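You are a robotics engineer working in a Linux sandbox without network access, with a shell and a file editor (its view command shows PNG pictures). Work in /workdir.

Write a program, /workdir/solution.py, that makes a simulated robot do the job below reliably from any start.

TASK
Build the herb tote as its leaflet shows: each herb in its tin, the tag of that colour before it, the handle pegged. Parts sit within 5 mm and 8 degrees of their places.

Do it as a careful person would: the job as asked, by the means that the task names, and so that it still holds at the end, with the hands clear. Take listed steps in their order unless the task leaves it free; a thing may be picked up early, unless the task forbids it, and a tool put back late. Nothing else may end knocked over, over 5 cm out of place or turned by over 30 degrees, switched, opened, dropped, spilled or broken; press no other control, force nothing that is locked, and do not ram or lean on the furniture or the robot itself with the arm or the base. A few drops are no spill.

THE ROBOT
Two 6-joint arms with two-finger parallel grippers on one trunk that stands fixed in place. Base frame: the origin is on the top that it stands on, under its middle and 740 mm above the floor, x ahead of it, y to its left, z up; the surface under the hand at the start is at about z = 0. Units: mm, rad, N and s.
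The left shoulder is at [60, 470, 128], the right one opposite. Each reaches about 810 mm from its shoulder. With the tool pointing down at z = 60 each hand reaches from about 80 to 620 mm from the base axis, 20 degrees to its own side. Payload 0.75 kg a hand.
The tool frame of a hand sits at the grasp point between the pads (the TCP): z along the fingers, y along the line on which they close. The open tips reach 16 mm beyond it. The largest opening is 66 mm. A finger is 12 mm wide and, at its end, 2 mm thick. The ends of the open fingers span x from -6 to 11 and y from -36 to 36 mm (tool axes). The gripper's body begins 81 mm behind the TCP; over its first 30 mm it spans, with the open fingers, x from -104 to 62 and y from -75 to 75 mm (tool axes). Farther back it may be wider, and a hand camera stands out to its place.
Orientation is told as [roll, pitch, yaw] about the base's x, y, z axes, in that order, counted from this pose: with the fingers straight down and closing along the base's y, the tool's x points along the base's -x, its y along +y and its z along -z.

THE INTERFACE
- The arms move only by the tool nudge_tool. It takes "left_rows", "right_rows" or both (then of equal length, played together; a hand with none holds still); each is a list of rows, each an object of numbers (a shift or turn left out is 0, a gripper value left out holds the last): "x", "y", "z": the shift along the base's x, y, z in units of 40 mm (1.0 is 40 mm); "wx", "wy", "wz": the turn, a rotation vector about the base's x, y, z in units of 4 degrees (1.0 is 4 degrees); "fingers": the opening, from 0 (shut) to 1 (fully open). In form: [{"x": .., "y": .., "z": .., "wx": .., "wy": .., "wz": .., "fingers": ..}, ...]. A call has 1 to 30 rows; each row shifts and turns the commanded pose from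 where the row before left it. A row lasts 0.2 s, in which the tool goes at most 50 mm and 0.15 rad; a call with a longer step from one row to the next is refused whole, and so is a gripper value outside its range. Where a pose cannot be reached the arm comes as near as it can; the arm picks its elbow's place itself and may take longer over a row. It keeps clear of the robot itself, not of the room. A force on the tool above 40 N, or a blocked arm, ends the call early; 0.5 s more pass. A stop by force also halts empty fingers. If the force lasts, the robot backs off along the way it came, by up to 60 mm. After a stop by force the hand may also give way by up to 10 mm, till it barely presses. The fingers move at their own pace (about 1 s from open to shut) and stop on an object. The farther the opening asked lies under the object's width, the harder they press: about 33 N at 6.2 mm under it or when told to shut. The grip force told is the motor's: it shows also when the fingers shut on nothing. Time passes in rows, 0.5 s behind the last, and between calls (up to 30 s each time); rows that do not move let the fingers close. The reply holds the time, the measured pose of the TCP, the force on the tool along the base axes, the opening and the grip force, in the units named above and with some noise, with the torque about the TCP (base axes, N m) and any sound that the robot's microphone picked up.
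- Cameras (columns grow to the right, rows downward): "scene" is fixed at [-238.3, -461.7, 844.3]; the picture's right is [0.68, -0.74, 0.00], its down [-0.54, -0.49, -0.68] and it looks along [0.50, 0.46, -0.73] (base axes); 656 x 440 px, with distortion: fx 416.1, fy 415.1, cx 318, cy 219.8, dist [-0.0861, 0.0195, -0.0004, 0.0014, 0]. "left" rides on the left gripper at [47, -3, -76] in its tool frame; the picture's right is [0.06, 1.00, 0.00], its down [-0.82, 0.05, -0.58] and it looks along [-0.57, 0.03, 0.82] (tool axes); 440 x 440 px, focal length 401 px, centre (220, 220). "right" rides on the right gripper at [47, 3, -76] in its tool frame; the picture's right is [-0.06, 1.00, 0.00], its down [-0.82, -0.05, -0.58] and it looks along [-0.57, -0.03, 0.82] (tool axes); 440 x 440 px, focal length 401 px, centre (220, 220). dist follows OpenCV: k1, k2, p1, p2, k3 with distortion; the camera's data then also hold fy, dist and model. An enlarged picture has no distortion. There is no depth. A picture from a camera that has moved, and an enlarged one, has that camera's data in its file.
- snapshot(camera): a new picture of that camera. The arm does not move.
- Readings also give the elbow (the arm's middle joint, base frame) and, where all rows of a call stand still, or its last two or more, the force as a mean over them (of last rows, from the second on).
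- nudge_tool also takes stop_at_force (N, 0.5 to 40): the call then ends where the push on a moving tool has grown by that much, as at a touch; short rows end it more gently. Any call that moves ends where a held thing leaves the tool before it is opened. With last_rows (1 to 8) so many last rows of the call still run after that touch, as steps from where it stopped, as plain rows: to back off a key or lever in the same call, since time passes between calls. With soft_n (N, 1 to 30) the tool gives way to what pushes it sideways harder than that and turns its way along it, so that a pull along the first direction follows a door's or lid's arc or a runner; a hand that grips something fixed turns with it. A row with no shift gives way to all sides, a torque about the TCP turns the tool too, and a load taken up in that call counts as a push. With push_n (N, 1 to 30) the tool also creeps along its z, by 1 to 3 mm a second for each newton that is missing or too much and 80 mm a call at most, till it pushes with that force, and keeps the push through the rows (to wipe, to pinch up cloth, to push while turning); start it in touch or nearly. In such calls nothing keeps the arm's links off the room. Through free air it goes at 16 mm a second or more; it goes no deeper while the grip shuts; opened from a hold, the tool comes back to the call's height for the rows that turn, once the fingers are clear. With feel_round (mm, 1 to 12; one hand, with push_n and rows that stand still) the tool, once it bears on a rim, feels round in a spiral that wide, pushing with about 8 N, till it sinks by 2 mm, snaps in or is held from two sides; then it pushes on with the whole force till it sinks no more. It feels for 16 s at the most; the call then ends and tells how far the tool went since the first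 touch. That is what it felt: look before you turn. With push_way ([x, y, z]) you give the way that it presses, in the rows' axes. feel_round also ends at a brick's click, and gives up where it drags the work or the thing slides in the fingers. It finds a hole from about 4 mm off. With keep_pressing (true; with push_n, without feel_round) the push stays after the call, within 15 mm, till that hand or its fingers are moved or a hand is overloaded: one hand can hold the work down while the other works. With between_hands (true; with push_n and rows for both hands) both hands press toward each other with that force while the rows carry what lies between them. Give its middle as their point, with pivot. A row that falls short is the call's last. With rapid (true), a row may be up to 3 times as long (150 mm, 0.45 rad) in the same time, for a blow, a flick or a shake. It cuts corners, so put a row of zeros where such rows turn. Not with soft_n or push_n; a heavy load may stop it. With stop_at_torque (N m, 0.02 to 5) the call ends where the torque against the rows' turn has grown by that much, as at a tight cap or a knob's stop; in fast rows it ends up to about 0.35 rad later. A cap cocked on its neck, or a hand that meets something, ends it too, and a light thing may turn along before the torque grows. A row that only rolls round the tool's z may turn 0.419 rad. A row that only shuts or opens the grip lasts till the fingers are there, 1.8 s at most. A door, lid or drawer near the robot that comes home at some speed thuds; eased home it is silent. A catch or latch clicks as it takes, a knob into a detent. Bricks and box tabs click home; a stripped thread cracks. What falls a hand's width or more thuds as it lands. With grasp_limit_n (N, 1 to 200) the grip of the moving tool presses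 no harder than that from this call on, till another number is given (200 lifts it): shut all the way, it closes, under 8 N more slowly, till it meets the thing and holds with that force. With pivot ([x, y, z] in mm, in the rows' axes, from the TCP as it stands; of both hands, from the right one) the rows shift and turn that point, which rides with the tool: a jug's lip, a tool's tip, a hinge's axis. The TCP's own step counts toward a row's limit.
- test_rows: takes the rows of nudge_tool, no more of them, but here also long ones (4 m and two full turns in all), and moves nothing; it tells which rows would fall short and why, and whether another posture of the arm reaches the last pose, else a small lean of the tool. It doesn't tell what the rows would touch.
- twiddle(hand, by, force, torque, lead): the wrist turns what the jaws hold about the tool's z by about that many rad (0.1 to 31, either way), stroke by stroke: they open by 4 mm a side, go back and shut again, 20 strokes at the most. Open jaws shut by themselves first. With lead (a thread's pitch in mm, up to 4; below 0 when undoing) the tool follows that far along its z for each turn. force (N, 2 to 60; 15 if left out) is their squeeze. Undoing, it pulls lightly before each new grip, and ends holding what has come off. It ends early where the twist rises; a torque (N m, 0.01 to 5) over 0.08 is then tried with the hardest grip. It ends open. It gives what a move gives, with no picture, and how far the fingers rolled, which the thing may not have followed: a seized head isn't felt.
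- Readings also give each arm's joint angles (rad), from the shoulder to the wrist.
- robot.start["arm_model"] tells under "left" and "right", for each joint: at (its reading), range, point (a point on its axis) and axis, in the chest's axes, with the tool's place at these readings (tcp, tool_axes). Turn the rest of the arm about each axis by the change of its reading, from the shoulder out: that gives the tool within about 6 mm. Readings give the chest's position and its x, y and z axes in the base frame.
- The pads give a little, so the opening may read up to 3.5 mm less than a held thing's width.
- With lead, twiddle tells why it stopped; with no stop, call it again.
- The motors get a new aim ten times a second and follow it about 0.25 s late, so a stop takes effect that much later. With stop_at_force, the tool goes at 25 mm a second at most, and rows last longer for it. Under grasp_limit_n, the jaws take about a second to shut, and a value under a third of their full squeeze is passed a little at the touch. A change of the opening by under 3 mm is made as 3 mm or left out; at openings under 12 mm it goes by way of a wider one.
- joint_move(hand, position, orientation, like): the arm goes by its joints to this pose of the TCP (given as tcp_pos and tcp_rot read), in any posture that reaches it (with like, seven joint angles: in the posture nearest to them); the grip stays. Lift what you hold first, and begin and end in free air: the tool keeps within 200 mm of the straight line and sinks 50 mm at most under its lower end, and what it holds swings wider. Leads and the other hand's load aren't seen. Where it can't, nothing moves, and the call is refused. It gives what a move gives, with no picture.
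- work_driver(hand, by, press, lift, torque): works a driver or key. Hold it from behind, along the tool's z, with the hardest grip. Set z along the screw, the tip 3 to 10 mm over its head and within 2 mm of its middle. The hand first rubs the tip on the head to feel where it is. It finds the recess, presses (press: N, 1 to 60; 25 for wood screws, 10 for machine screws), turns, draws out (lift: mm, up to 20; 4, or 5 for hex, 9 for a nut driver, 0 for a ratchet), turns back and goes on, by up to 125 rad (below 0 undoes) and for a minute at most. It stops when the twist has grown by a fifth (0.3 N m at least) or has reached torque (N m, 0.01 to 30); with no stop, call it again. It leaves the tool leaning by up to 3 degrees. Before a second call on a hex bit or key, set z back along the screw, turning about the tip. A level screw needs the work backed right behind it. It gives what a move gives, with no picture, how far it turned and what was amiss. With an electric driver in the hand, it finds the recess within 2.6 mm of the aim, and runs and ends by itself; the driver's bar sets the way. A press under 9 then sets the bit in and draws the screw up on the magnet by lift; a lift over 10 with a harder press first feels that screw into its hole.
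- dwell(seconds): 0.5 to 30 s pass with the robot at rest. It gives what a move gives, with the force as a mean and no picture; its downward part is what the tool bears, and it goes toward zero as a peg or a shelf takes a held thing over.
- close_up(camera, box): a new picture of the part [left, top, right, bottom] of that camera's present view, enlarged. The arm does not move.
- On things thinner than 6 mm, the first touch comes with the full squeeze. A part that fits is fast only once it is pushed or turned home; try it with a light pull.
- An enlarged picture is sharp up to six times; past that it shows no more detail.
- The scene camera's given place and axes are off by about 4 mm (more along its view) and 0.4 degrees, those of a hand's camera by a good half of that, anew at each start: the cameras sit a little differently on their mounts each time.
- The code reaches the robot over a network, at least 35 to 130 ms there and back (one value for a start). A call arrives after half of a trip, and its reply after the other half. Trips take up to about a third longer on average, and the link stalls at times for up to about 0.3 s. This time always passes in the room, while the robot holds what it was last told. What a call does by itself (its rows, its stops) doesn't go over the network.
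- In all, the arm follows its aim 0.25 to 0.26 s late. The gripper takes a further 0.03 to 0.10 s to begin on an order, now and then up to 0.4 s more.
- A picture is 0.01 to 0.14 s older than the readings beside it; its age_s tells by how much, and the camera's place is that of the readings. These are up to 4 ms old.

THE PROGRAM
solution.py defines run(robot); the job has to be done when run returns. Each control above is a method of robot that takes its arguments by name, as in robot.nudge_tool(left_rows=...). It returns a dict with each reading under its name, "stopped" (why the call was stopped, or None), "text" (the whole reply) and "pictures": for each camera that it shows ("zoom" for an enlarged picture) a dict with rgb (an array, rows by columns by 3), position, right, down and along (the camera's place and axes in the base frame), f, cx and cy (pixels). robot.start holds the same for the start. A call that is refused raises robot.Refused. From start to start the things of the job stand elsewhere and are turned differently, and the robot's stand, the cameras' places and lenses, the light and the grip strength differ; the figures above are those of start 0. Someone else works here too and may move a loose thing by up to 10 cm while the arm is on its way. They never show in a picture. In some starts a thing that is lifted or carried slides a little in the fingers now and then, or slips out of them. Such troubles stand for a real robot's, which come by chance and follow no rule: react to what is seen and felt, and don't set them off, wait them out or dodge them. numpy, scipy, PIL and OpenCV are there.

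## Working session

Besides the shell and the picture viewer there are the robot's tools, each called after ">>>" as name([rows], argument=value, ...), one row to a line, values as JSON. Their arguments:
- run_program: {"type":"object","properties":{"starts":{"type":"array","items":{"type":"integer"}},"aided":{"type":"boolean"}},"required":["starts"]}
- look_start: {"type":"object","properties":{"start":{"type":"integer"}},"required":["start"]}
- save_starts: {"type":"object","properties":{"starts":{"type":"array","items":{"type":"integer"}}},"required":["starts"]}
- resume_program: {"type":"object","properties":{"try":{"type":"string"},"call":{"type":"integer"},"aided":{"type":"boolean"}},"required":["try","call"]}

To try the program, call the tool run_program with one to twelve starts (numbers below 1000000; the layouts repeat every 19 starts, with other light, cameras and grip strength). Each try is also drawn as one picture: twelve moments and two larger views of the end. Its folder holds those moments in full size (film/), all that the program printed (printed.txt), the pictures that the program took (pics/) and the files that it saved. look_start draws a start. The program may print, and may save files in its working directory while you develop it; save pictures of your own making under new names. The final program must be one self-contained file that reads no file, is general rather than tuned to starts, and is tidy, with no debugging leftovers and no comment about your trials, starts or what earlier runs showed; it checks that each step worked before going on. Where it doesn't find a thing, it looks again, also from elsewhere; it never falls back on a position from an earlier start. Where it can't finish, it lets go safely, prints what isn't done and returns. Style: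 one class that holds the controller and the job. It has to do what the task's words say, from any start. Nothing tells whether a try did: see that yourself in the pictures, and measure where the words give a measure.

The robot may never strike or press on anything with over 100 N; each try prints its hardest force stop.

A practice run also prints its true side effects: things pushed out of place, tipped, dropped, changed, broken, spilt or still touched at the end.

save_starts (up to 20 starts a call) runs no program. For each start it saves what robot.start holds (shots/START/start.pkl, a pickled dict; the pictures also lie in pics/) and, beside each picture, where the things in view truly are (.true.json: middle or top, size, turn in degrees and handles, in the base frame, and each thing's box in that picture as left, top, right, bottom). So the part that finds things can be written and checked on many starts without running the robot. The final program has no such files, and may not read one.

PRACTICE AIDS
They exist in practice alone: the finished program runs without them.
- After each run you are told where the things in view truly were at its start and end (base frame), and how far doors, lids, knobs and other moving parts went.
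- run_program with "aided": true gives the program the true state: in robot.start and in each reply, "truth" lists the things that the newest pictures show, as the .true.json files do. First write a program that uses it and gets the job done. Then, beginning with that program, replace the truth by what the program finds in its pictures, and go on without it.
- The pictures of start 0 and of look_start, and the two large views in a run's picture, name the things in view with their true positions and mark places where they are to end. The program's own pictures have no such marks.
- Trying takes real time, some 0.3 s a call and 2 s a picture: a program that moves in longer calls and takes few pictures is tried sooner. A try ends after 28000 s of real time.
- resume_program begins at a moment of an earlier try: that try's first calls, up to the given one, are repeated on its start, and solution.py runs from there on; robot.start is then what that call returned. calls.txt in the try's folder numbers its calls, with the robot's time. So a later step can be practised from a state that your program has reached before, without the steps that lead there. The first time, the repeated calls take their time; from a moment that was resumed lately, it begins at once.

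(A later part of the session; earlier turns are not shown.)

View /workdir/view/a.png

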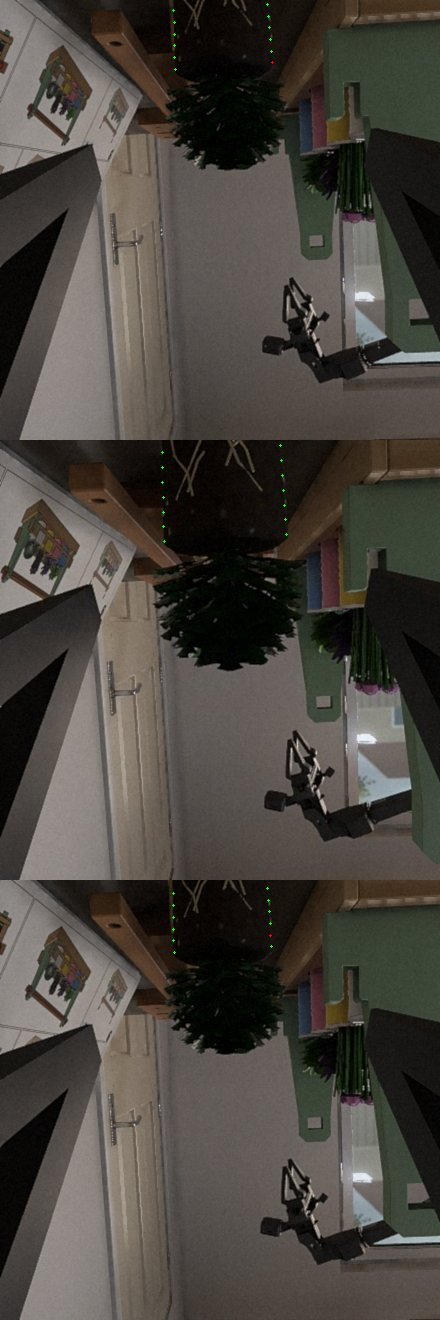

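```bash
cd /workdir; wc -l src/*; cat src/70_job.py
```

```text
   106 src/00_head.py
   120 src/10_solids.py
   111 src/15_parts.py
    19 src/17_colours.py
    77 src/18_grasps.py
    64 src/19_places.py
   188 src/20_arm.py
   114 src/25_world.py
    69 src/30_camera.py
   139 src/35_survey.py
   143 src/40_fit.py
   210 src/45_find.py
   211 src/50_plan.py
   198 src/55_track.py
   304 src/60_handle.py
   128 src/70_job.py
  2201 total

    # ---------------------------------------------------------------- the job

    def take_stock(self):
        """Calibrates on the leaflet, then finds the parts and what else stands on the table."""
        self.rise()
        leaflet = self.leaflet_pictures()
        if not self.calibrate(leaflet):
            leaflet += self.leaflet_pictures()
            require(self.calibrate(leaflet), "the leaflet was not found")
        views = self.table_pictures()
        self.learn_light(leaflet, views)
        if not self.find("floor", views):
            views += self.table_pictures(40)
            require(self.find("floor", views), "the tote's floor was not found")
        self.level(views)
        for name in SEARCH_ORDER:
            carried = {"stand": "board", "rack": "slat"}.get(name)
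            spots = [self.middle(other) for other in self.parts if kind_of(other) == carried]
            self.find(name, views, np.mean(spots, 0) if spots else None, 50)
        self.room = [self.leaflet, self.wall] + OUTSKIRTS
        self.room += self.strangers(views)

    def align(self, name):
        """Of the poses in which a part looks the same, takes the one that is nearest to its seat."""
        frames = self.where(name) @ PLACES[name].turns
        self.note(name, frames[np.linalg.norm(step_between(frames, self.seat(name))[:, 3:], axis=1).argmin()])

    def misfit(self, name):
        """How far a part is from its place: the shift of its middle, and its turn."""
        self.align(name)
        model, away = self.parts[name].shape, inverse(self.seat(name)) @ self.where(name)
        turn = np.arccos(min(1, away[2, 2])) if len(model.outline) else np.linalg.norm(spin_of(away[:3, :3]))
        return np.linalg.norm(apply(away, model.middle) - model.middle), turn

    def fits(self, name):
        shift, turn = self.misfit(name)
        return shift < 3.8 and turn < 0.1 and (name != "handle" or self.peg_room() > 0.6)

    def is_home(self, name):
        names = [name, *PLACES[name].base]
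        views = self.observe(names[name in HERBS:], self.key_spots(name), 0.5)
        if name in HERBS:
            return names[1] in self.measure(names[1:] + ["floor"], views) and self.fits(name) and self.colour_fits(name, views)
        return name in self.measure(names + ["floor"], views) and self.fits(name)

    def in_the_way(self, name):
        """The loose tags and pegs that lie on a part or where it belongs."""
        corners = self.parts[name].shape.corners
        outline = convex(box(*np.c_[corners.min(0), corners.max(0)]))
        world = gather([(None, frame, outline) for frame in (self.where(name), self.seat(name))])
        return [other for other in TAGS + PEGS if other in self.parts and other not in self.built + [name]
                and gaps(world, apply(self.where(other), self.parts[other].shape.dots), 0) < 1]

    def clear_away(self, name):
        self.locate(name)
        self.set_aside(name)

    def install(self, name):
        """One try at getting a part into its place, from wherever it is."""
        if "place was lost" in self.troubles.pop(name, ""):
            self.locate("floor")
        if not self.holder_of(name):
            self.locate(name)
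            for other in self.in_the_way(name) if name not in TAGS + PEGS else ():
                self.attempt(self.clear_away, other)
                self.empty_hands()
        if self.holder_of(name) or not self.fits(name):
            if name == "handle" and not self.holder_of(name) and self.is_threaded():
                self.even_out()
            else:
                self.put(name, self.fetch(name))
        self.built.append(name)
        require(self.stays(name), "it did not come to rest in its place")

    def stays(self, name):
        """Looks whether a part that counts as built is in its place. If not, it no longer counts."""
        if not self.is_home(name):
            self.built.remove(name)
        return name in self.built

    def attempt(self, action, name):
        """Tells whether an action on a part went through, and notes the trouble if not."""
        try:
            action(name)
            return True
        except self.mishaps as trouble:
            self.troubles[name] = str(trouble)
            return False

    def empty_hands(self):
        """Sets down what the hands hold: on a free patch or, failing that, right where they are."""
        for hand in HANDS:
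            if hand in self.held and not self.attempt(self.set_aside, self.held[hand].name):
                for holder in list(self.held):
                    self.advance(holder, pose(-400 * Z) @ self.tool(holder), -Z)
                    self.let_go(holder)

    def do_step(self, names):
        """Installs the parts of one step of the leaflet, giving each several turns. Tells whether all are in."""
        for name in names * 5:
            if name not in self.built and set(PLACES[name].base) <= {"floor", *self.built}:
                if name == PEGS[0] and PEGS[1] not in self.built and set(PEGS) <= set(self.parts):
                    self.pair_up(PEGS)
                if not self.attempt(self.install, name) and self.holder_of(name):
                    self.attempt(self.install, name)
                self.empty_hands()
                if name in PEGS and not self.stays("handle"):
                    self.troubles["handle"] = "it has shifted"
        return all(name in self.built for name in names)

    def build(self):
        """Follows the leaflet, checks the parts that a later step may have knocked off, and tells what is not done."""
        try:
            self.take_stock()
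            if all(self.do_step(names) for names in STEPS):
                self.do_step([name for name in TAGS + PEGS if not self.stays(name)])
            for hand in HANDS:
                self.rest(hand)
        except self.mishaps as trouble:
            print(f"The work was stopped: {trouble}.")
        for name in PLACES:
            if name not in self.built:
                print(f"Not in its place: {name} ({self.troubles.get(name, 'an earlier step is not done')}).")


def run(robot):
    ToteBuilder(robot).build()
```

```bash
cd /workdir; cat src/60_handle.py
```

```text
    # ---------------------------------------------------------------- taking and passing

    def approach(self, hand, tool):
        """Travels to a tool pose, with the other hand out of the way."""
        self.rest(OTHER[hand])
        require(any(self.travel(hand, self.solve(hand, tool)) for _ in range(2)), "no free way was found")

    def advance(self, hand, goal, way):
        """Goes one way to a tool pose, in steps so short that a touch stays light. Tells how far it fell short."""
        short, before = (goal - self.tool(hand))[:3, 3] @ way, np.inf
        while 1 < short < before - 2:
            self.glide(hand, pose(-max(short - 8, 0) * way) @ goal, 6, learn=0)
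            short, before = (goal - self.tool(hand))[:3, 3] @ way, short
        return short

    def grasp(self, name, hand, grasp):
        """Shuts a hand on a part, steering by its own camera. Draws back if that fails."""
        def tool_at(back):
            return skewed(self.where(name), skew) @ grasp.tool @ pose(-back * Z)

        play, skew = getattr(grasp, "play", PLAYS[0]), getattr(grasp, "skew", 0)
        opening, tips = min(grasp.span + play, FULL_OPENING), 12 * Z[None]
        start = tool_at(STANDOFF + grasp.depth)
        self.set_fingers(hand, min(opening, self.width[hand]))
        self.approach(hand, start)
        self.set_fingers(hand, opening)
        try:
            for back in np.linspace(STANDOFF + grasp.depth, 20, 3 if grasp.depth else 2):
                self.glide(hand, tool_at(back))
                self.settle(hand, tool_at(back), tips, 1.5, 3)
                body, views = self.tracked(name), [self.look(hand)]
                self.fit([body], views)
                require(body.support > 0.35 if body.seen > 20 else self.colour_fits(name, views), "it has moved")
                if body.support > 0.45 and body.seen > 12:
                    self.note(name, body.pose)
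            self.settle(hand, tool_at(20), tips, 0.8, 4, tool_at(0)[:3, 2])
            require(self.advance(hand, tool_at(0), tool_at(0)[:3, 2]) < 7 and self.settle(hand, tool_at(0), tips, 1.0, 3) < 4,
                    "the fingers met something")
            self.set_fingers(hand, 0, GRIP.get(kind_of(name).split()[-1], 200))
            require(abs(self.width[hand] + 1 - grasp.width) < min(5, 0.5 * grasp.width + 0.5), "the fingers missed it")
        except RuntimeError:
            self.set_fingers(hand, opening)
            self.glide(hand, start)
            raise
        grip = inverse(self.tool(hand)) @ self.where(name) @ pose(rotation=about(X, skew))
        return Record(name=name, grip=grip, grasp=grasp, width=self.width[hand])

    def let_go(self, hand):
        """Opens a hand, as wide as there is room, and draws it back."""
        hold = self.held[hand]
        if hold.name != "handle" or not self.is_threaded():
            self.relax(hand)
        self.parts[hold.name].pose = self.where(hold.name)
        openings = hold.grasp.span + RELEASE + np.array([10, 5, 0])
        room = hand_gaps(self.obstacles(hand), np.array([self.tool(hand)] * 3), openings)
        del self.held[hand]
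        self.set_fingers(hand, openings[np.argmax(np.minimum(room, 5))])
        self.glide(hand, self.tool(hand) @ pose(-(RETREAT + hold.grasp.depth) * Z))

    def check_hold(self, hand):
        hold = self.held[hand]
        if self.width[hand] < max(hold.width - 6, 0.4 * hold.width):
            self.parts[hold.name].pose = pose((20 - self.middle(hold.name)[2]) * Z) @ self.where(hold.name)
            del self.held[hand]
            self.set_fingers(hand, hold.grasp.width)
            require(False, "it slipped out of the fingers")

    def pick(self, name, hand, grasp):
        self.held[hand] = self.grasp(name, hand, grasp)
        self.glide(hand, pose(LIFT * Z) @ self.tool(hand))
        self.check_hold(hand)

    def hand_over(self, name, taker, grasp, frame):
        giver = OTHER[taker]
        self.approach(giver, frame @ inverse(self.held[giver].grip))
        self.check_hold(giver)
        require(self.measure([name], self.observe([name], self.middle(name)[None], 0.4)), "it was lost from sight")
        self.held[taker] = self.grasp(name, taker, grasp)
        self.let_go(giver)
        self.check_hold(taker)

    def carry(self, name, chain):
        """Picks a part up, unless it is held, and passes it on as planned. Gives the hand that has it in the end."""
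        require(chain.cost < np.inf, "no way to hold it was found")
        hand, grasp = chain.steps[0]
        if hand not in self.held:
            self.pick(name, hand, grasp)
        for number, (hand, grasp) in enumerate(chain.steps[1:]):
            self.hand_over(name, hand, grasp, chain.meetings[number])
        return hand

    # ---------------------------------------------------------------- placing

    def best_placing(self, name, hand, goal):
        """The numbers of the way and the seat that suit a part as it sits in the fingers."""
        cost, (way, seat) = self.placings(hand, name, self.present_grasp(hand), goal)
        require(np.isfinite(cost[0]), "it sat badly in the fingers")
        return way[0], seat[0]

    def set_down(self, name, chain):
        """Takes a part to a place on the table and stands it there, as level as it can be measured to be."""
        hand, goal = self.carry(name, chain), chain.goal
        for look in (True, False):
            way, seat = self.best_placing(name, hand, goal)
            tools = goal.ways[way].moves @ goal.seats[seat] @ inverse(self.held[hand].grip)
            self.approach(hand, tools[0])
            self.check_hold(hand)
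            if look:
                self.measure([name], self.observe([name], self.middle(name)[None], 0.6))
        self.glide(hand, pose(8 * Z) @ tools[-1])
        self.advance(hand, tools[-1], -Z)
        self.let_go(hand)

    def set_aside(self, name):
        self.set_down(name, self.plan(name, self.parking(name, self.middle(name))))

    def fetch(self, name):
        """Gets a part into a hand that can put it in its place, by way of the table if that is easier. Gives the hand."""
        chain = self.next_leg(name)
        if not chain.final:
            self.set_down(name, chain)
            self.locate(name)
            chain = self.plan(name, self.goal(name))
        return self.carry(name, chain)

    def put(self, name, hand):
        """Carries a part to its place in the tote, fits it in and lets go. Backs out if it will not go in."""
        place, hold = PLACES[name], self.held[hand]
        for _ in range(3):
            way, turn = self.best_placing(name, hand, self.goal(name))
            way, hold.grip = place.ways[way], hold.grip @ inverse(place.turns[turn])
            self.approach(hand, self.seat(name) @ way.moves[0] @ inverse(hold.grip))
            if self.line_up(name, hand, way.stages[0].spots, 1.0) < 8:
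                break
        insert = self.thread if name == "handle" else self.insert
        for number, stage in enumerate(way.stages):
            try:
                require(any(insert(name, hand, stage, spread) for spread in (0.4, 0.6, 0.8, 1, 1.3, 1)),
                        "it would not go in")
            except RuntimeError:
                for move in way.moves[4 * number + 1::-1]:
                    self.glide(hand, self.seat(name) @ move @ inverse(hold.grip), 10, learn=0)
                raise
        if name == "handle":
            self.shuffle(hand)
        self.let_go(hand)
        if name != "handle":
            self.parts[name].pose = self.seat(name)

    def line_up(self, name, hand, spots, error, loose=0 * Z):
        """Measures a held part against its base, to so small an error. Tells how much they were off."""
        def offset():
            return inverse(self.seat(name)) @ self.where(name)

        self.check_hold(hand)
        before, names = offset(), [name, *PLACES[name].base]
        views = self.observe(names, apply(self.where(name), spots), error, loose)
        seen = self.measure(names + ["floor"], views)
        require(name in seen, "it was lost from sight")
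        require(seen.intersection(names[1:]), "its place was lost from sight")
        return np.linalg.norm(step_between(before, offset()) * np.repeat([1, 60], 3))

    def insert(self, name, hand, stage, spread):
        """One try at lowering a part into its place: measures, pecks at each opening and pushes. Tells whether it went in."""
        place, hold = PLACES[name], self.held[hand]
        up, size = self.seat(name)[:3, 2], np.abs(stage.spots).max() + 30

        def tool_at(distance, aside=0 * Z, turn=0.0):
            return pose(aside) @ self.seat(name) @ pose(distance * Z, about(Z, turn)) @ inverse(hold.grip)

        def shifts():
            """Where the part's spots are, from where they belong."""
            return apply(self.where(name), stage.spots) - apply(self.seat(name), stage.spots)

        def sideways():
            return np.cross(np.cross(up, shifts().mean(0)), up)

        def heights():
            """How far the part's spots have yet to go, as the cameras see it."""
            self.check_hold(hand)
            views = self.glance(self.surroundings(name, apply(self.where(name), stage.spots)))
            self.measure([name, *place.base, "floor"], views)
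            return shifts() @ up

        for _ in range(3):
            self.glide(hand, tool_at(stage.hover))
            self.settle(hand, tool_at(stage.hover), apply(hold.grip, stage.spots), 2, 4, up)
            if self.line_up(name, hand, stage.spots, 0.15 + 0.25 * place.play, up) < 6:
                break
        aside = 0 * Z
        for mouth in stage.mouths:
            for peck in range(5):
                stray = spread * min(peck, 2) / 2 * self.random.normal(size=4)
                self.peck(hand, tool_at(mouth, aside + np.cross(up, stray[:3]), stray[3] / size),
                          apply(hold.grip, stage.spots), up, 0.5 * place.play)
                if (shifts() @ up).mean() < mouth - 3.2 and self.advance(hand, tool_at(mouth - 5, sideways()), -up) < 2.5:
                    ahead = heights()
                    if ahead.max() < mouth - 2 and np.ptp(ahead) < 6:
                        aside = sideways() / 2
                        break
                    if len(ahead) > 2:
                        caught = np.linalg.lstsq(stage.spots, ahead - ahead.mean())[0]
                        aside = aside - 0.9 * self.seat(name)[:3, :3] @ unit(caught)
            else:
                return False
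        for _ in range(3):
            short, ahead = self.advance(hand, tool_at(stage.end - 1, aside), -up), heights()
            if ahead.max() < stage.end + 2.5 or short > 4:
                break
        return ahead.max() < stage.end + 4

    def peck(self, hand, tool, spots, back, within):
        """Takes spots of a held part from just before to a little beyond where they are at a tool pose.

        Joints stick and slip, so where one of them alone moves the spots nearly that way, the others hold still.
        """
        q, spot = self.solve(hand, tool), apply(tool, spots.mean(0))
        jacobian = self.jacobian(hand, q, spot)
        rates = back @ jacobian[:3]
        shares = np.abs(rates) / np.linalg.norm(jacobian.T * np.repeat([1, 80], 3), axis=1)
        alone = np.eye(6)[shares.argmax()] / rates[shares.argmax()]
        step = alone if shares.max() > 0.9 else np.linalg.solve(jacobian, np.r_[back, 0 * Z])
        gate = self.tool(hand, q + 4.5 * step)
        self.glide(hand, gate, 8)
        self.settle(hand, gate, spots, within, 9, unit(jacobian[:3] @ step))
        ahead = (apply(self.tool(hand), spots.mean(0)) - spot) @ back
        self.follow(hand, [self.joints(hand) - (ahead + 6.5) * step], 4, learn=0)

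    # ---------------------------------------------------------------- the handle between its boards

    def lean(self, board):
        """How far an end board's hole is, along the tote, from where it would be upright."""
        return apply(inverse(self.seat("handle")) @ self.where(board), HOLE_Z * Z)[0] - PLACES[board].at[0]

    def thread(self, name, hand, stage, spread):
        """One try at getting an end of the handle through a board. Tells whether it went in.

        The board leans away from a touch, so the end creeps on in small circles till it can lean no farther.
        """
        hold, mouth = self.held[hand], stage.mouths[0]
        back = (self.seat(name) @ stage.start)[:3, :3] @ stage.back

        def go(distance, within, aside=0 * Z):
            tool = pose(aside) @ self.seat(name) @ stage.start @ pose(distance * stage.back) @ inverse(hold.grip)
            self.glide(hand, tool, 7, learn=0)
            self.settle(hand, tool, apply(hold.grip, stage.spots), within, 3, back)
            return tool

        def depth():
            """How far the end has passed the board's face, as that leans now."""
            ahead = (apply(self.where(name), stage.spots[0]) - apply(self.seat(name) @ stage.start, stage.spots[0])) @ back
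            return mouth + self.lean(stage.board) * (self.seat(name)[:3, 0] @ back) - ahead

        for _ in range(4):
            go(stage.hover, 1.0)
            if self.line_up(name, hand, stage.spots, 0.4) < 3:
                break
        for step, distance in enumerate(np.arange(stage.hover + depth() + 2.5, mouth - 10, -2.5)):
            go(distance, 0.6, min(0.5 * step, 1.5) * spread * about(back, 2.4 * step) @ unit(np.cross(back, Z)))
        for distance in (mouth - 12, *np.linspace(mouth - 22, stage.end, int((mouth - stage.end) / 25) + 1)):
            self.advance(hand, go(distance, 1.2), -back)
            self.line_up(name, hand, stage.spots[:1], 1.0)
            if depth() < (mouth - distance) / 2 - 3.5:
                return False
        return True

    def handle_shift(self):
        return apply(inverse(self.seat("handle")), self.middle("handle"))[0]

    def peg_room(self):
        """The least gap that the head of a peg yet to go in will have to its board."""
        extras = [side * (self.handle_shift() - self.lean(board)) for side, board in zip((-1, 1), BOARDS)]
        return HEAD_GAP + min((extra for extra, peg in zip(extras, PEGS) if peg not in self.built), default=0)

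    def is_threaded(self):
        ends = apply(inverse(self.seat("handle")) @ self.where("handle"), PEG_HOLES)
        return (np.abs(ends) < (195, 5, 6)).all()

    def shuffle(self, hand):
        """Works the threaded handle to and fro in ever shorter strokes, which leaves the boards upright and it centred."""
        def tool_at(shift):
            return self.seat("handle") @ pose((shift, 0, 1.25)) @ inverse(self.held[hand].grip)

        for _ in range(3):
            self.measure(["handle", *BOARDS, "floor"], self.observe(["handle", *BOARDS], self.key_spots("handle"), 0.5))
            if abs(self.handle_shift()) < 1.2 and self.peg_room() > 1.7 and max(map(abs, map(self.lean, BOARDS))) < 3.5:
                break
            for shift in STROKES:
                self.glide(hand, tool_at(shift), 8, learn=0)
            self.settle(hand, tool_at(0), apply(self.held[hand].grip, PEG_HOLES), 1.0, 3)

    def even_out(self):
        """Takes hold of the threaded handle to centre it."""
        self.align("handle")
        strokes = Record(moves=pose(np.outer((-10, 10, 0), self.where("handle")[:3, 0])), cost=0)
        chain = self.plan("handle", Record(seats=self.where("handle")[None], costs=np.zeros(1), ways=[strokes]))
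        require(chain.cost < np.inf, "no way to hold it was found")
        hand, grasp = chain.steps[0]
        self.held[hand] = self.grasp("handle", hand, grasp)
        self.shuffle(hand)
        self.let_go(hand)
        for peg in set(PEGS).intersection(self.built):
            self.parts[peg].pose = self.seat(peg)
```

```bash
cd /workdir; cat src/00_head.py src/10_solids.py src/15_parts.py
```

```text
"""Builds the herb tote with two arms, from camera pictures and joint readings.

Lengths are in mm and angles in rad. Poses are 4 x 4 matrices in the base frame.
"""
import functools
import itertools
from types import SimpleNamespace as Record

import cv2
import numpy as np
from scipy.spatial import ConvexHull
from scipy.spatial.transform import Rotation

HANDS = ("left", "right")
OTHER = {"left": "right", "right": "left"}
SIDE = {"left": 1.0, "right": -1.0}
X, Y, Z = np.eye(3)

SHOULDER = {hand: np.array([60.0, 470.0 * SIDE[hand], 128.0]) for hand in HANDS}
UPPER_ARM, FOREARM, HAND_LENGTH = np.array([59.55, 0.0, 300.0]), 300.0, 199.8
JOINT_LOW = np.array([-2.6, -1.6, 0.42, -2.98, 0.16, -2.98])
JOINT_HIGH = np.array([2.6, 1.18, 2.85, 2.98, 2.15, 2.98])
FULL_OPENING, TIP = 66.0, 17.0
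SWING = np.array([400, 400, 320, 110, 200, 50])  # about how many mm a radian of each joint moves the hand

# A soft joint rests SAG * load behind its aim, give or take PLAY + PLAY_GAIN * |load|.
SAG = np.array([0.0, -2.6, -2.4, -11.0, -7.0, 0.0]) * 1e-3
PLAY = np.array([2.3, 3.8, 4.5, 2.8, 3.0, 2.8]) * 1e-3
PLAY_GAIN = np.array([0.0, 1.4, 0.4, 0.0, 0.0, 0.0]) * 1e-3

REST = {hand: np.array([0.3 * SIDE[hand], -0.5, 1.6, 0.0, 1.7, 0.0]) for hand in HANDS}
# Where the left camera goes to survey its half of the table (x, y, z), and the spot that it faces (x, y).
SURVEY = np.array([(200, 560, 430, 480, 380), (230, 420, 430, 330, 650), (180, 330, 430, 430, 80),
                   (380, 100, 420, 380, 420), (330, 60, 430, 400, 20), (130, 60, 420, 140, 0),
                   (130, 220, 430, 130, 200), (300, 260, 450, 300, 260), (470, 300, 440, 600, 280),
                   (480, 470, 430, 620, 500), (420, 420, 450, 180, 340), (330, 480, 450, 330, 480),
                   (400, 660, 430, 470, 680), (170, 640, 430, 180, 640), (290, 230, 400, 70, 300)], float)
AIM_DOUBT = 0.002  # how far a camera's aim may still be off after calibration
LEAFLET_ZONE, LEAFLET_FACING = np.array([590.0, 70.0, 130.0]), np.array([-0.866, 0.0, 0.5])


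def require(condition, trouble):
    if not condition:
        raise RuntimeError(trouble)


def unit(v):
    return v / np.maximum(np.linalg.norm(v, axis=-1, keepdims=True), 1e-12)


def joined(records):
    return Record(**{key: np.concatenate([vars(record)[key] for record in records]) for key in vars(records[0])})


def chosen_rows(record, rows):
    return Record(**{key: value[rows] for key, value in vars(record).items()})


def skew(v):
    x, y, z = np.moveaxis(np.asarray(v, float), -1, 0)
    zero = np.zeros_like(x)
    return np.stack([zero, -z, y, z, zero, -x, -y, x, zero], -1).reshape(x.shape + (3, 3))


def spin(vector):
    """The rotation matrices of rotation vectors."""
    angle = np.maximum(np.linalg.norm(vector, axis=-1), 1e-12)[..., None, None]
    cross = skew(vector) / angle
    return np.eye(3) + np.sin(angle) * cross + (1 - np.cos(angle)) * cross @ cross


def about(axis, angle):
    return spin(np.multiply.outer(angle, axis))


def spin_of(rotation):
    return Rotation.from_matrix(rotation).as_rotvec()


def pose(position=(0, 0, 0), rotation=np.eye(3)):
    position = np.asarray(position, float)
    result = np.zeros(np.broadcast_shapes(position.shape[:-1], rotation.shape[:-2]) + (4, 4))
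    result[..., :3, :3], result[..., :3, 3], result[..., 3, 3] = rotation, position, 1
    return result


def inverse(frame):
    back = np.swapaxes(frame[..., :3, :3], -1, -2)
    return pose(-(back @ frame[..., :3, 3:])[..., 0], back)


def apply(frame, points):
    return points @ np.swapaxes(frame[..., :3, :3], -1, -2) + (
        frame[:3, 3] if frame.ndim == 2 else frame[..., None, :3, 3])


def moved(frame, step):
    """A pose shifted by step[:3] and turned about its own origin by step[3:], in base axes."""
    return pose(frame[..., :3, 3] + step[..., :3], spin(step[..., 3:]) @ frame[..., :3, :3])


def step_between(start, end):
    turn = spin_of(end[..., :3, :3] @ np.swapaxes(start[..., :3, :3], -1, -2))
    return np.concatenate([end[..., :3, 3] - start[..., :3, 3], turn], -1)


# -------------------------------------------------------------------- solids

def box(x, y, z):
    return np.array(list(itertools.product(x, y, z)), float)


def ring(radius, z, sides=12):
    angle = np.arange(sides) * 2 * np.pi / sides
    return np.stack([radius * np.cos(angle), radius * np.sin(angle), np.full(sides, float(z))], 1)


def drum(radius, low, high, top=None):
    return np.vstack([ring(radius, low), ring(radius if top is None else top, high)])


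def convex(points):
    """A convex solid: its corners, its planes (padded to one count) and the ends of its edges."""
    hull = ConvexHull(points)
    _, first, face = np.unique(hull.equations.round(2) + 0.0, axis=0, return_index=True, return_inverse=True)
    ridges = [np.delete(hull.simplices[a], k) for a, beside in enumerate(hull.neighbors)
              for k, b in enumerate(beside) if a < b and face[a] != face[b]]
    return Record(corners=points[hull.vertices], planes=np.resize(hull.equations[first], (max(14, len(first)), 4)),
                  ridges=points[np.array(ridges)])


def dots_on(solids, spacing):
    """Points along the edges of solids."""
    dots = [np.linspace(a, b, int(np.linalg.norm(b - a) / spacing) + 2)
            for solid in solids for a, b in solid.ridges]
    return np.unique(np.vstack(dots).round(2), axis=0)


def balls_in(corners, cell):
    """Balls (x, y, z, radius) that fill a box."""
    low, size = corners.min(0), np.ptp(corners, axis=0)
    count = np.ceil(size / cell).astype(int)
    centres = low + (box(*map(range, count)) + 0.5) * size / count
    return np.c_[centres, np.full(len(centres), 0.43 * np.linalg.norm(size / count))]


def gather(placed):
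    """Arrays for quick tests, from (owner, pose, solid) entries."""
    planes, low, high = [], [], []
    for _, frame, solid in placed:
        normals, corners = solid.planes[:, :3] @ frame[:3, :3].T, apply(frame, solid.corners)
        planes.append(np.c_[normals, solid.planes[:, 3] - normals @ frame[:3, 3]])
        low.append(corners.min(0))
        high.append(corners.max(0))
    return Record(owners=[entry[0] for entry in placed], planes=np.array(planes, np.float32).reshape(-1, 14, 4),
                  low=np.reshape(low, (-1, 3)), high=np.reshape(high, (-1, 3)))


def gaps(world, points, radii, enough=25.0):
    """For each set of balls, its least distance from the solids of a world, up to `enough`."""
    result = np.full(points.shape[:-1], enough, np.float32)
    flat, least = np.ascontiguousarray(points.reshape(-1, 3).T, np.float32), result.reshape(-1)
    radii = np.broadcast_to(radii, result.shape).reshape(-1).astype(np.float32)
    low, high = flat - (radii + enough), flat + (radii + enough)
    for k in np.flatnonzero(((world.low < high.max(1)) & (world.high > low.min(1))).all(1)):
        near = np.flatnonzero(low[2] < world.high[k, 2])
        for axis in (1, 0):
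            near = near[(low[axis, near] < world.high[k, axis]) & (high[axis, near] > world.low[k, axis])]
        if len(near):
            sides = np.maximum(world.planes[k, :, :3] @ flat[:, near] + world.planes[k, :, 3:], -99)
            outside = np.maximum(world.low[k, :, None] - flat[:, near], flat[:, near] - world.high[k, :, None])
            bounds = np.linalg.norm(np.maximum(outside, 0), axis=0)
            distance = np.maximum(sides.max(0), np.where(bounds > 0, bounds, -99))
            least[near] = np.minimum(least[near], distance - radii[near])
    return result.min(-1)


def hidden(world, eye, points, slack=0.0):
    """Which points the solids, shrunk by `slack`, hide from the eye."""
    result = np.zeros(len(points), bool)
    rays = (eye - points).astype(np.float32)
    middle, radius = (world.low + world.high) / 2, np.linalg.norm(world.high - world.low, axis=1) / 2
    along = np.clip((middle - eye) @ unit(-rays).T, 0, np.linalg.norm(rays, axis=1))
    miss = ((middle - eye) ** 2).sum(1)[:, None] - 2 * along * ((middle - eye) @ unit(-rays).T) + along ** 2
    for k, close in enumerate(miss < radius[:, None] ** 2):
        near = np.flatnonzero(close & ~result)
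        if len(near):
            normals = world.planes[k, :, :3]
            depth, rate = normals @ points[near].T + world.planes[k, :, 3:] + slack, normals @ rays[near].T
            cross = -depth / np.where(np.abs(rate) < 1e-6, 1e-6, rate)
            enter = np.where(rate <= -1e-6, cross, 0).max(0)
            leave = np.where(rate > -1e-6, cross, 1).min(0)
            result[near] = np.maximum(enter, 0) < np.minimum(leave, 1)
    return result


# -------------------------------------------------------------------- the robot's shape

def finger_piece(*sections):
    """A stretch of the finger on the +y side of the shut gripper, from (z, x range, y range) cuts."""
    return convex(np.vstack([box(x, y, (z,)) for z, x, y in sections]))


FINGER_CUTS = ((TIP, (-1, 8), (0, 1.8)), (0, (-9, 13), (1.5, 9.5)), (-30, (-22, 20), (4, 24.5)),
               (-45, (-27, 28), (5.5, 28)), (-68, (-21, 21), (7.5, 28)))
FINGER = [finger_piece(a, b) for a, b in zip(FINGER_CUTS, FINGER_CUTS[1:])]
FINGER_DOTS = dots_on(FINGER, 7.0)
# Boxes of the arm: index of the link frame, corners, size of the balls that stand for the box.
ARM_BOXES = ((1, box((-22, 22), (-50, 50), (-25, 75)), 60), (1, box((-17, 17), (-22, 22), (75, 270)), 50),
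             (1, box((-22, 85), (-50, 50), (265, 328)), 60), (2, box((-24, 24), (-52, 52), (-25, 80)), 55),
             (2, box((-20, 20), (-24, 24), (80, 215)), 48), (3, box((-26, 26), (-36, 36), (-90, 22)), 40),
             (4, box((-30, 30), (-33, 33), (0, 75)), 40), (5, box((-40, 16), (-22, 22), (-132, -96)), 30),
             (5, box((-22, 22), (-75, 75), (-96, -68)), 22), (5, box((22, 63), (-12, 12), (-98, -72)), 21),
             (5, box((-112, -62), (-22, 22), (-135, -90)), 26), (5, box((-62, -40), (-16, 16), (-132, -112)), 32))
ARM_SOLIDS = [(link, convex(corners)) for link, corners, _ in ARM_BOXES]
ARM_BALLS = [(link, balls_in(corners, cell)) for link, corners, cell in ARM_BOXES]
HAND_BALLS = np.vstack([balls for link, balls in ARM_BALLS if link == 5])
FOOT = [convex(drum(106, 0, 22)), convex(drum(68, 22, 82)), convex(drum(60, 82, 150)),
        convex(box((-205, -60), (-48, 48), (0, 72)))]
TRUNK = [convex(drum(47, 0, 50)), convex(drum(40, 50, 115)),
         convex(np.vstack([ring(27, 90), ring(28, 580) - 160 * X])), convex(box((-190, -60), (-60, 60), (580, 760)))]
TABLE = convex(box((-400, 900), (-1200, 1200), (-200, 0)))
UNSEEN = [convex(box((x, 900), (-1200, 1200), (0, z))) for x, z in ((-100, 175), (370, 285), (690, 1200))]
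OUTSKIRTS = [convex(box((200, 900), y, (0, 290))) for y in ((-1200, -640), (780, 1200))]
CLUTTER_HEIGHT = 75.0


# -------------------------------------------------------------------- the parts

def depth_in(solids, points):
    """How deep points lie in a set of solids; negative outside."""
    return -np.min([(points @ solid.planes[:, :3].T + solid.planes[:, 3]).max(-1) for solid in solids], axis=0)


def creases(solids, spacing, least):
    """Points and directions along those edges that remain when solids are joined; at least so many to an edge."""
    rows, turn = [], (np.arange(24) + 0.5) * np.pi / 12
    for a, b in np.concatenate([solid.ridges for solid in solids]):
        along, count = unit(b - a), max(least, round(np.linalg.norm(b - a) / spacing))
        across = unit(np.cross(along, np.eye(3)[np.abs(along).argmin()]))
        points = a + np.outer((np.arange(count) + 0.5) / count, b - a)
        inside = (depth_in(solids, points[:, None] + 0.5 * about(along, turn) @ across) > 0).mean(1)
        rows += [np.r_[point, along] for point in points[(np.abs(inside - 0.5) > 0.1) & (inside < 0.95)]]
    rows = np.array(rows)
    return rows[np.unique(rows[:, :3].round(), axis=0, return_index=True)[1]]


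def circle(radius, z, x=0.0, count=24):
    points = ring(radius, 0, count)
    return np.hstack([points + (x, 0, z), np.cross(Z, points) / radius])


def shape(colours, rests, pieces, circles=(), outline=(), spacing=6.0, least=1, block=False):
    """A part's model: convex solids, sharp edges, and the (z, radius) outline of a round one.

    Each of its rests is a rotation vector, a height above the table, and the level at which it shows best.
    """
    solids, corners = [convex(piece) for piece in pieces], np.vstack(pieces)
    middle, size = (corners.min(0) + corners.max(0)) / 2, np.ptp(corners, axis=0)
    edged = [convex(corners)] if block else solids
    core = middle + size * np.random.default_rng(0).uniform(-0.5, 0.5, (1500, 3))
    return Record(colours=colours.split(), rests=rests, solids=solids, corners=corners, middle=middle, size=size,
                  dots=dots_on(edged, 9.0), core=core[depth_in(solids, core) > 0][:150],
                  outline=np.reshape(outline, (-1, 2)), bulk=gather([(None, np.eye(4), solid) for solid in solids]),
                  edges=np.vstack(([] if len(outline) else [creases(edged, spacing, least)]) + list(circles)))


def both(piece, axis):
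    return [piece, piece * (1 - 2 * axis)]


def slab(half, *corners):
    """A prism, 2 * half thick along x, from its (y, z) corners."""
    return np.array([(x, y, z) for x in (-half, half) for y, z in corners], float)


def web(x):
    """The holder's wood between two holes."""
    wedge = np.vstack([box((x - half, x + half), (y,), (0, 16)) for half, y in ((3.75, 9), (22, 28))])
    return [np.clip(piece, -131.5, 131.5) for piece in both(wedge, Y) + [box((x - 3.75, x + 3.75), (-9, 9), (0, 16))]]


def plug(colours, top, radius):
    """A herb: its root ball, and its leaves as an upright ellipsoid."""
    cuts = [(76 + (top - 76) * height, radius * width) for height, width in ((0, 0.8), (0.4, 1), (0.6, 1), (0.85, 0.75), (1, 0.3))]
    leaves = [drum(lower, low, high, upper) for (low, lower), (high, upper) in zip(cuts, cuts[1:])]
    return shape("soil " + colours, [(UPRIGHT, 0, 70)] + lying(Y, 22), [drum(19, 0, 76, 22)] + leaves,
                 [circle(19, 0)], np.linspace((5, 19.2), (70, 21.8), 14))


def lying(axis, level):
    return [(side * np.pi / 2 * axis, 0, level) for side in (1, -1)]


def kind_of(name):
    return name.rstrip(" 12")


UPRIGHT, TAG_THICKNESS = 0 * Z, 3.0
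SLOT_X, SLAT_Y, TIN_X, PEG_X = 151.5, 43.0, (-96.0, -32.0, 32.0, 96.0), 167.5
DECK, NOTCH_Z, HOLE_Z, HEAD_GAP = 14.0, 53.5, 193.25, 3.0
COLOURS, HERBS = ("blue", "pink", "yellow", "white"), ("basil", "sage", "chives", "parsley")
SHAPES = {
    "floor": shape("pine", [(UPRIGHT, 0, 30)],
                   [box((-158, 158), (-42, 42), (0, DECK))] + both(box((-170, 170), (42, 50), (0, 36)), Y)
                   + both(box((158, 170), (-42, 42), (0, 36)), X) + both(box((133, 145), (-42, 42), (DECK, 36)), X)),
    "holder": shape("brown", [(UPRIGHT, 0, 14)], both(box((-131.5, 131.5), (28, 41), (0, 16)), Y)
                    + [piece for x in range(-128, 129, 64) for piece in web(x)],
                    [circle(28.25, 16, x) for x in TIN_X], block=True),
    "board": shape("green", [(UPRIGHT, 5, 60)] + lying(Y, 10),
                   [box((-6, 6), (-41, 41), (0, 24)), box((-6, 6), (-56, 56), (24, NOTCH_Z)),
                             box((-6, 6), (-38.5, 38.5), (NOTCH_Z, 74)),
                             slab(6, (-34, 74), (34, 74), (21.2, 185), (-21.2, 185)),
                             slab(6, (-21, 201.5), (21, 201.5), (21, 212), (13, 220), (-13, 220), (-21, 212))]
                   + both(box((-6, 6), (47.5, 56), (NOTCH_Z, 74)), Y) + both(box((-6, 6), (10, 21), (185, 201.5)), Y)),
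    "slat": shape("pine", [(UPRIGHT, 5, 34)] + lying(X, 7),
                  [box((-172, 172), (-4, 4), (12, 34)), box((-145, 145), (-4, 4), (0, 12))]
                  + both(box((159, 172), (-4, 4), (0, 12)), X), least=4),
    "handle": shape("brown", [(UPRIGHT, 19, 31), (UPRIGHT, 0, 12), (np.pi / 2 * X, 0, 16)],
                    [box((-184, 184), (-9, 9), (-7, 7))],
                    [circle(4.4, z, x, 20) for x in (-PEG_X, PEG_X) for z in (-7, 7)], least=11),
    "peg": shape("red", [(UPRIGHT, 0, 30), (np.pi * X, 0, 14)] + lying(1.1 * Y, 7),
                 [drum(3.45, 0, 22), drum(7, 22, 37), drum(7, 37, 40, 5)],
                 [circle(1.8, 0, count=6), circle(6.9, 22, count=16), circle(5, 40, count=16)],
                 [(z, 3.45) for z in range(5, 21, 2)] + [(z, 7) for z in range(23, 37, 2)]),
    "stand": shape("brown pine", [(UPRIGHT, 0, 24)], [box((-100, 100), (-52, 52), (0, 26))]),
    "rail": shape("brown", [(UPRIGHT, 0, 6)], [box((-125, 125), (-20, 20), (0, 7)), box((-125, 125), (-4, 4), (7, 33))]),
    "rack": shape("brown", [(UPRIGHT, 0, 6)], [box((-100, 100), (-56, 56), (0, 5))] + both(box((85, 100), (-56, 56), (5, 19)), X)),
    "basil": plug("basil", 126, 23.5), "sage": plug("sage", 132, 23),
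    "chives": plug("chives blossom", 148, 21.5), "parsley": plug("parsley", 124, 24.5)}
for colour in COLOURS:
    shades = "yellow lemon" if colour == "yellow" else colour
    SHAPES[colour + " tin"] = shape(shades, [(UPRIGHT, 0, 14), (np.pi / 2 * Y, 0, 30)], [drum(26.5, 0, 80)], [circle(26, 0), circle(26.3, 77.3), circle(25.3, 80)],
                                    [(z, 26) for z in range(6, 76, 5)])
    SHAPES[colour + " tag"] = shape(shades, [(-2.3 * X, 0, 18)],
                                    [box((-22, 22), (-TAG_THICKNESS, 0), (-19, 19)), box((-12, 12), (0, 13), (1.8, 4.8)),
                                     box((-12, 12), (10.5, 13), (-11, 1.8))], spacing=3.0)
```

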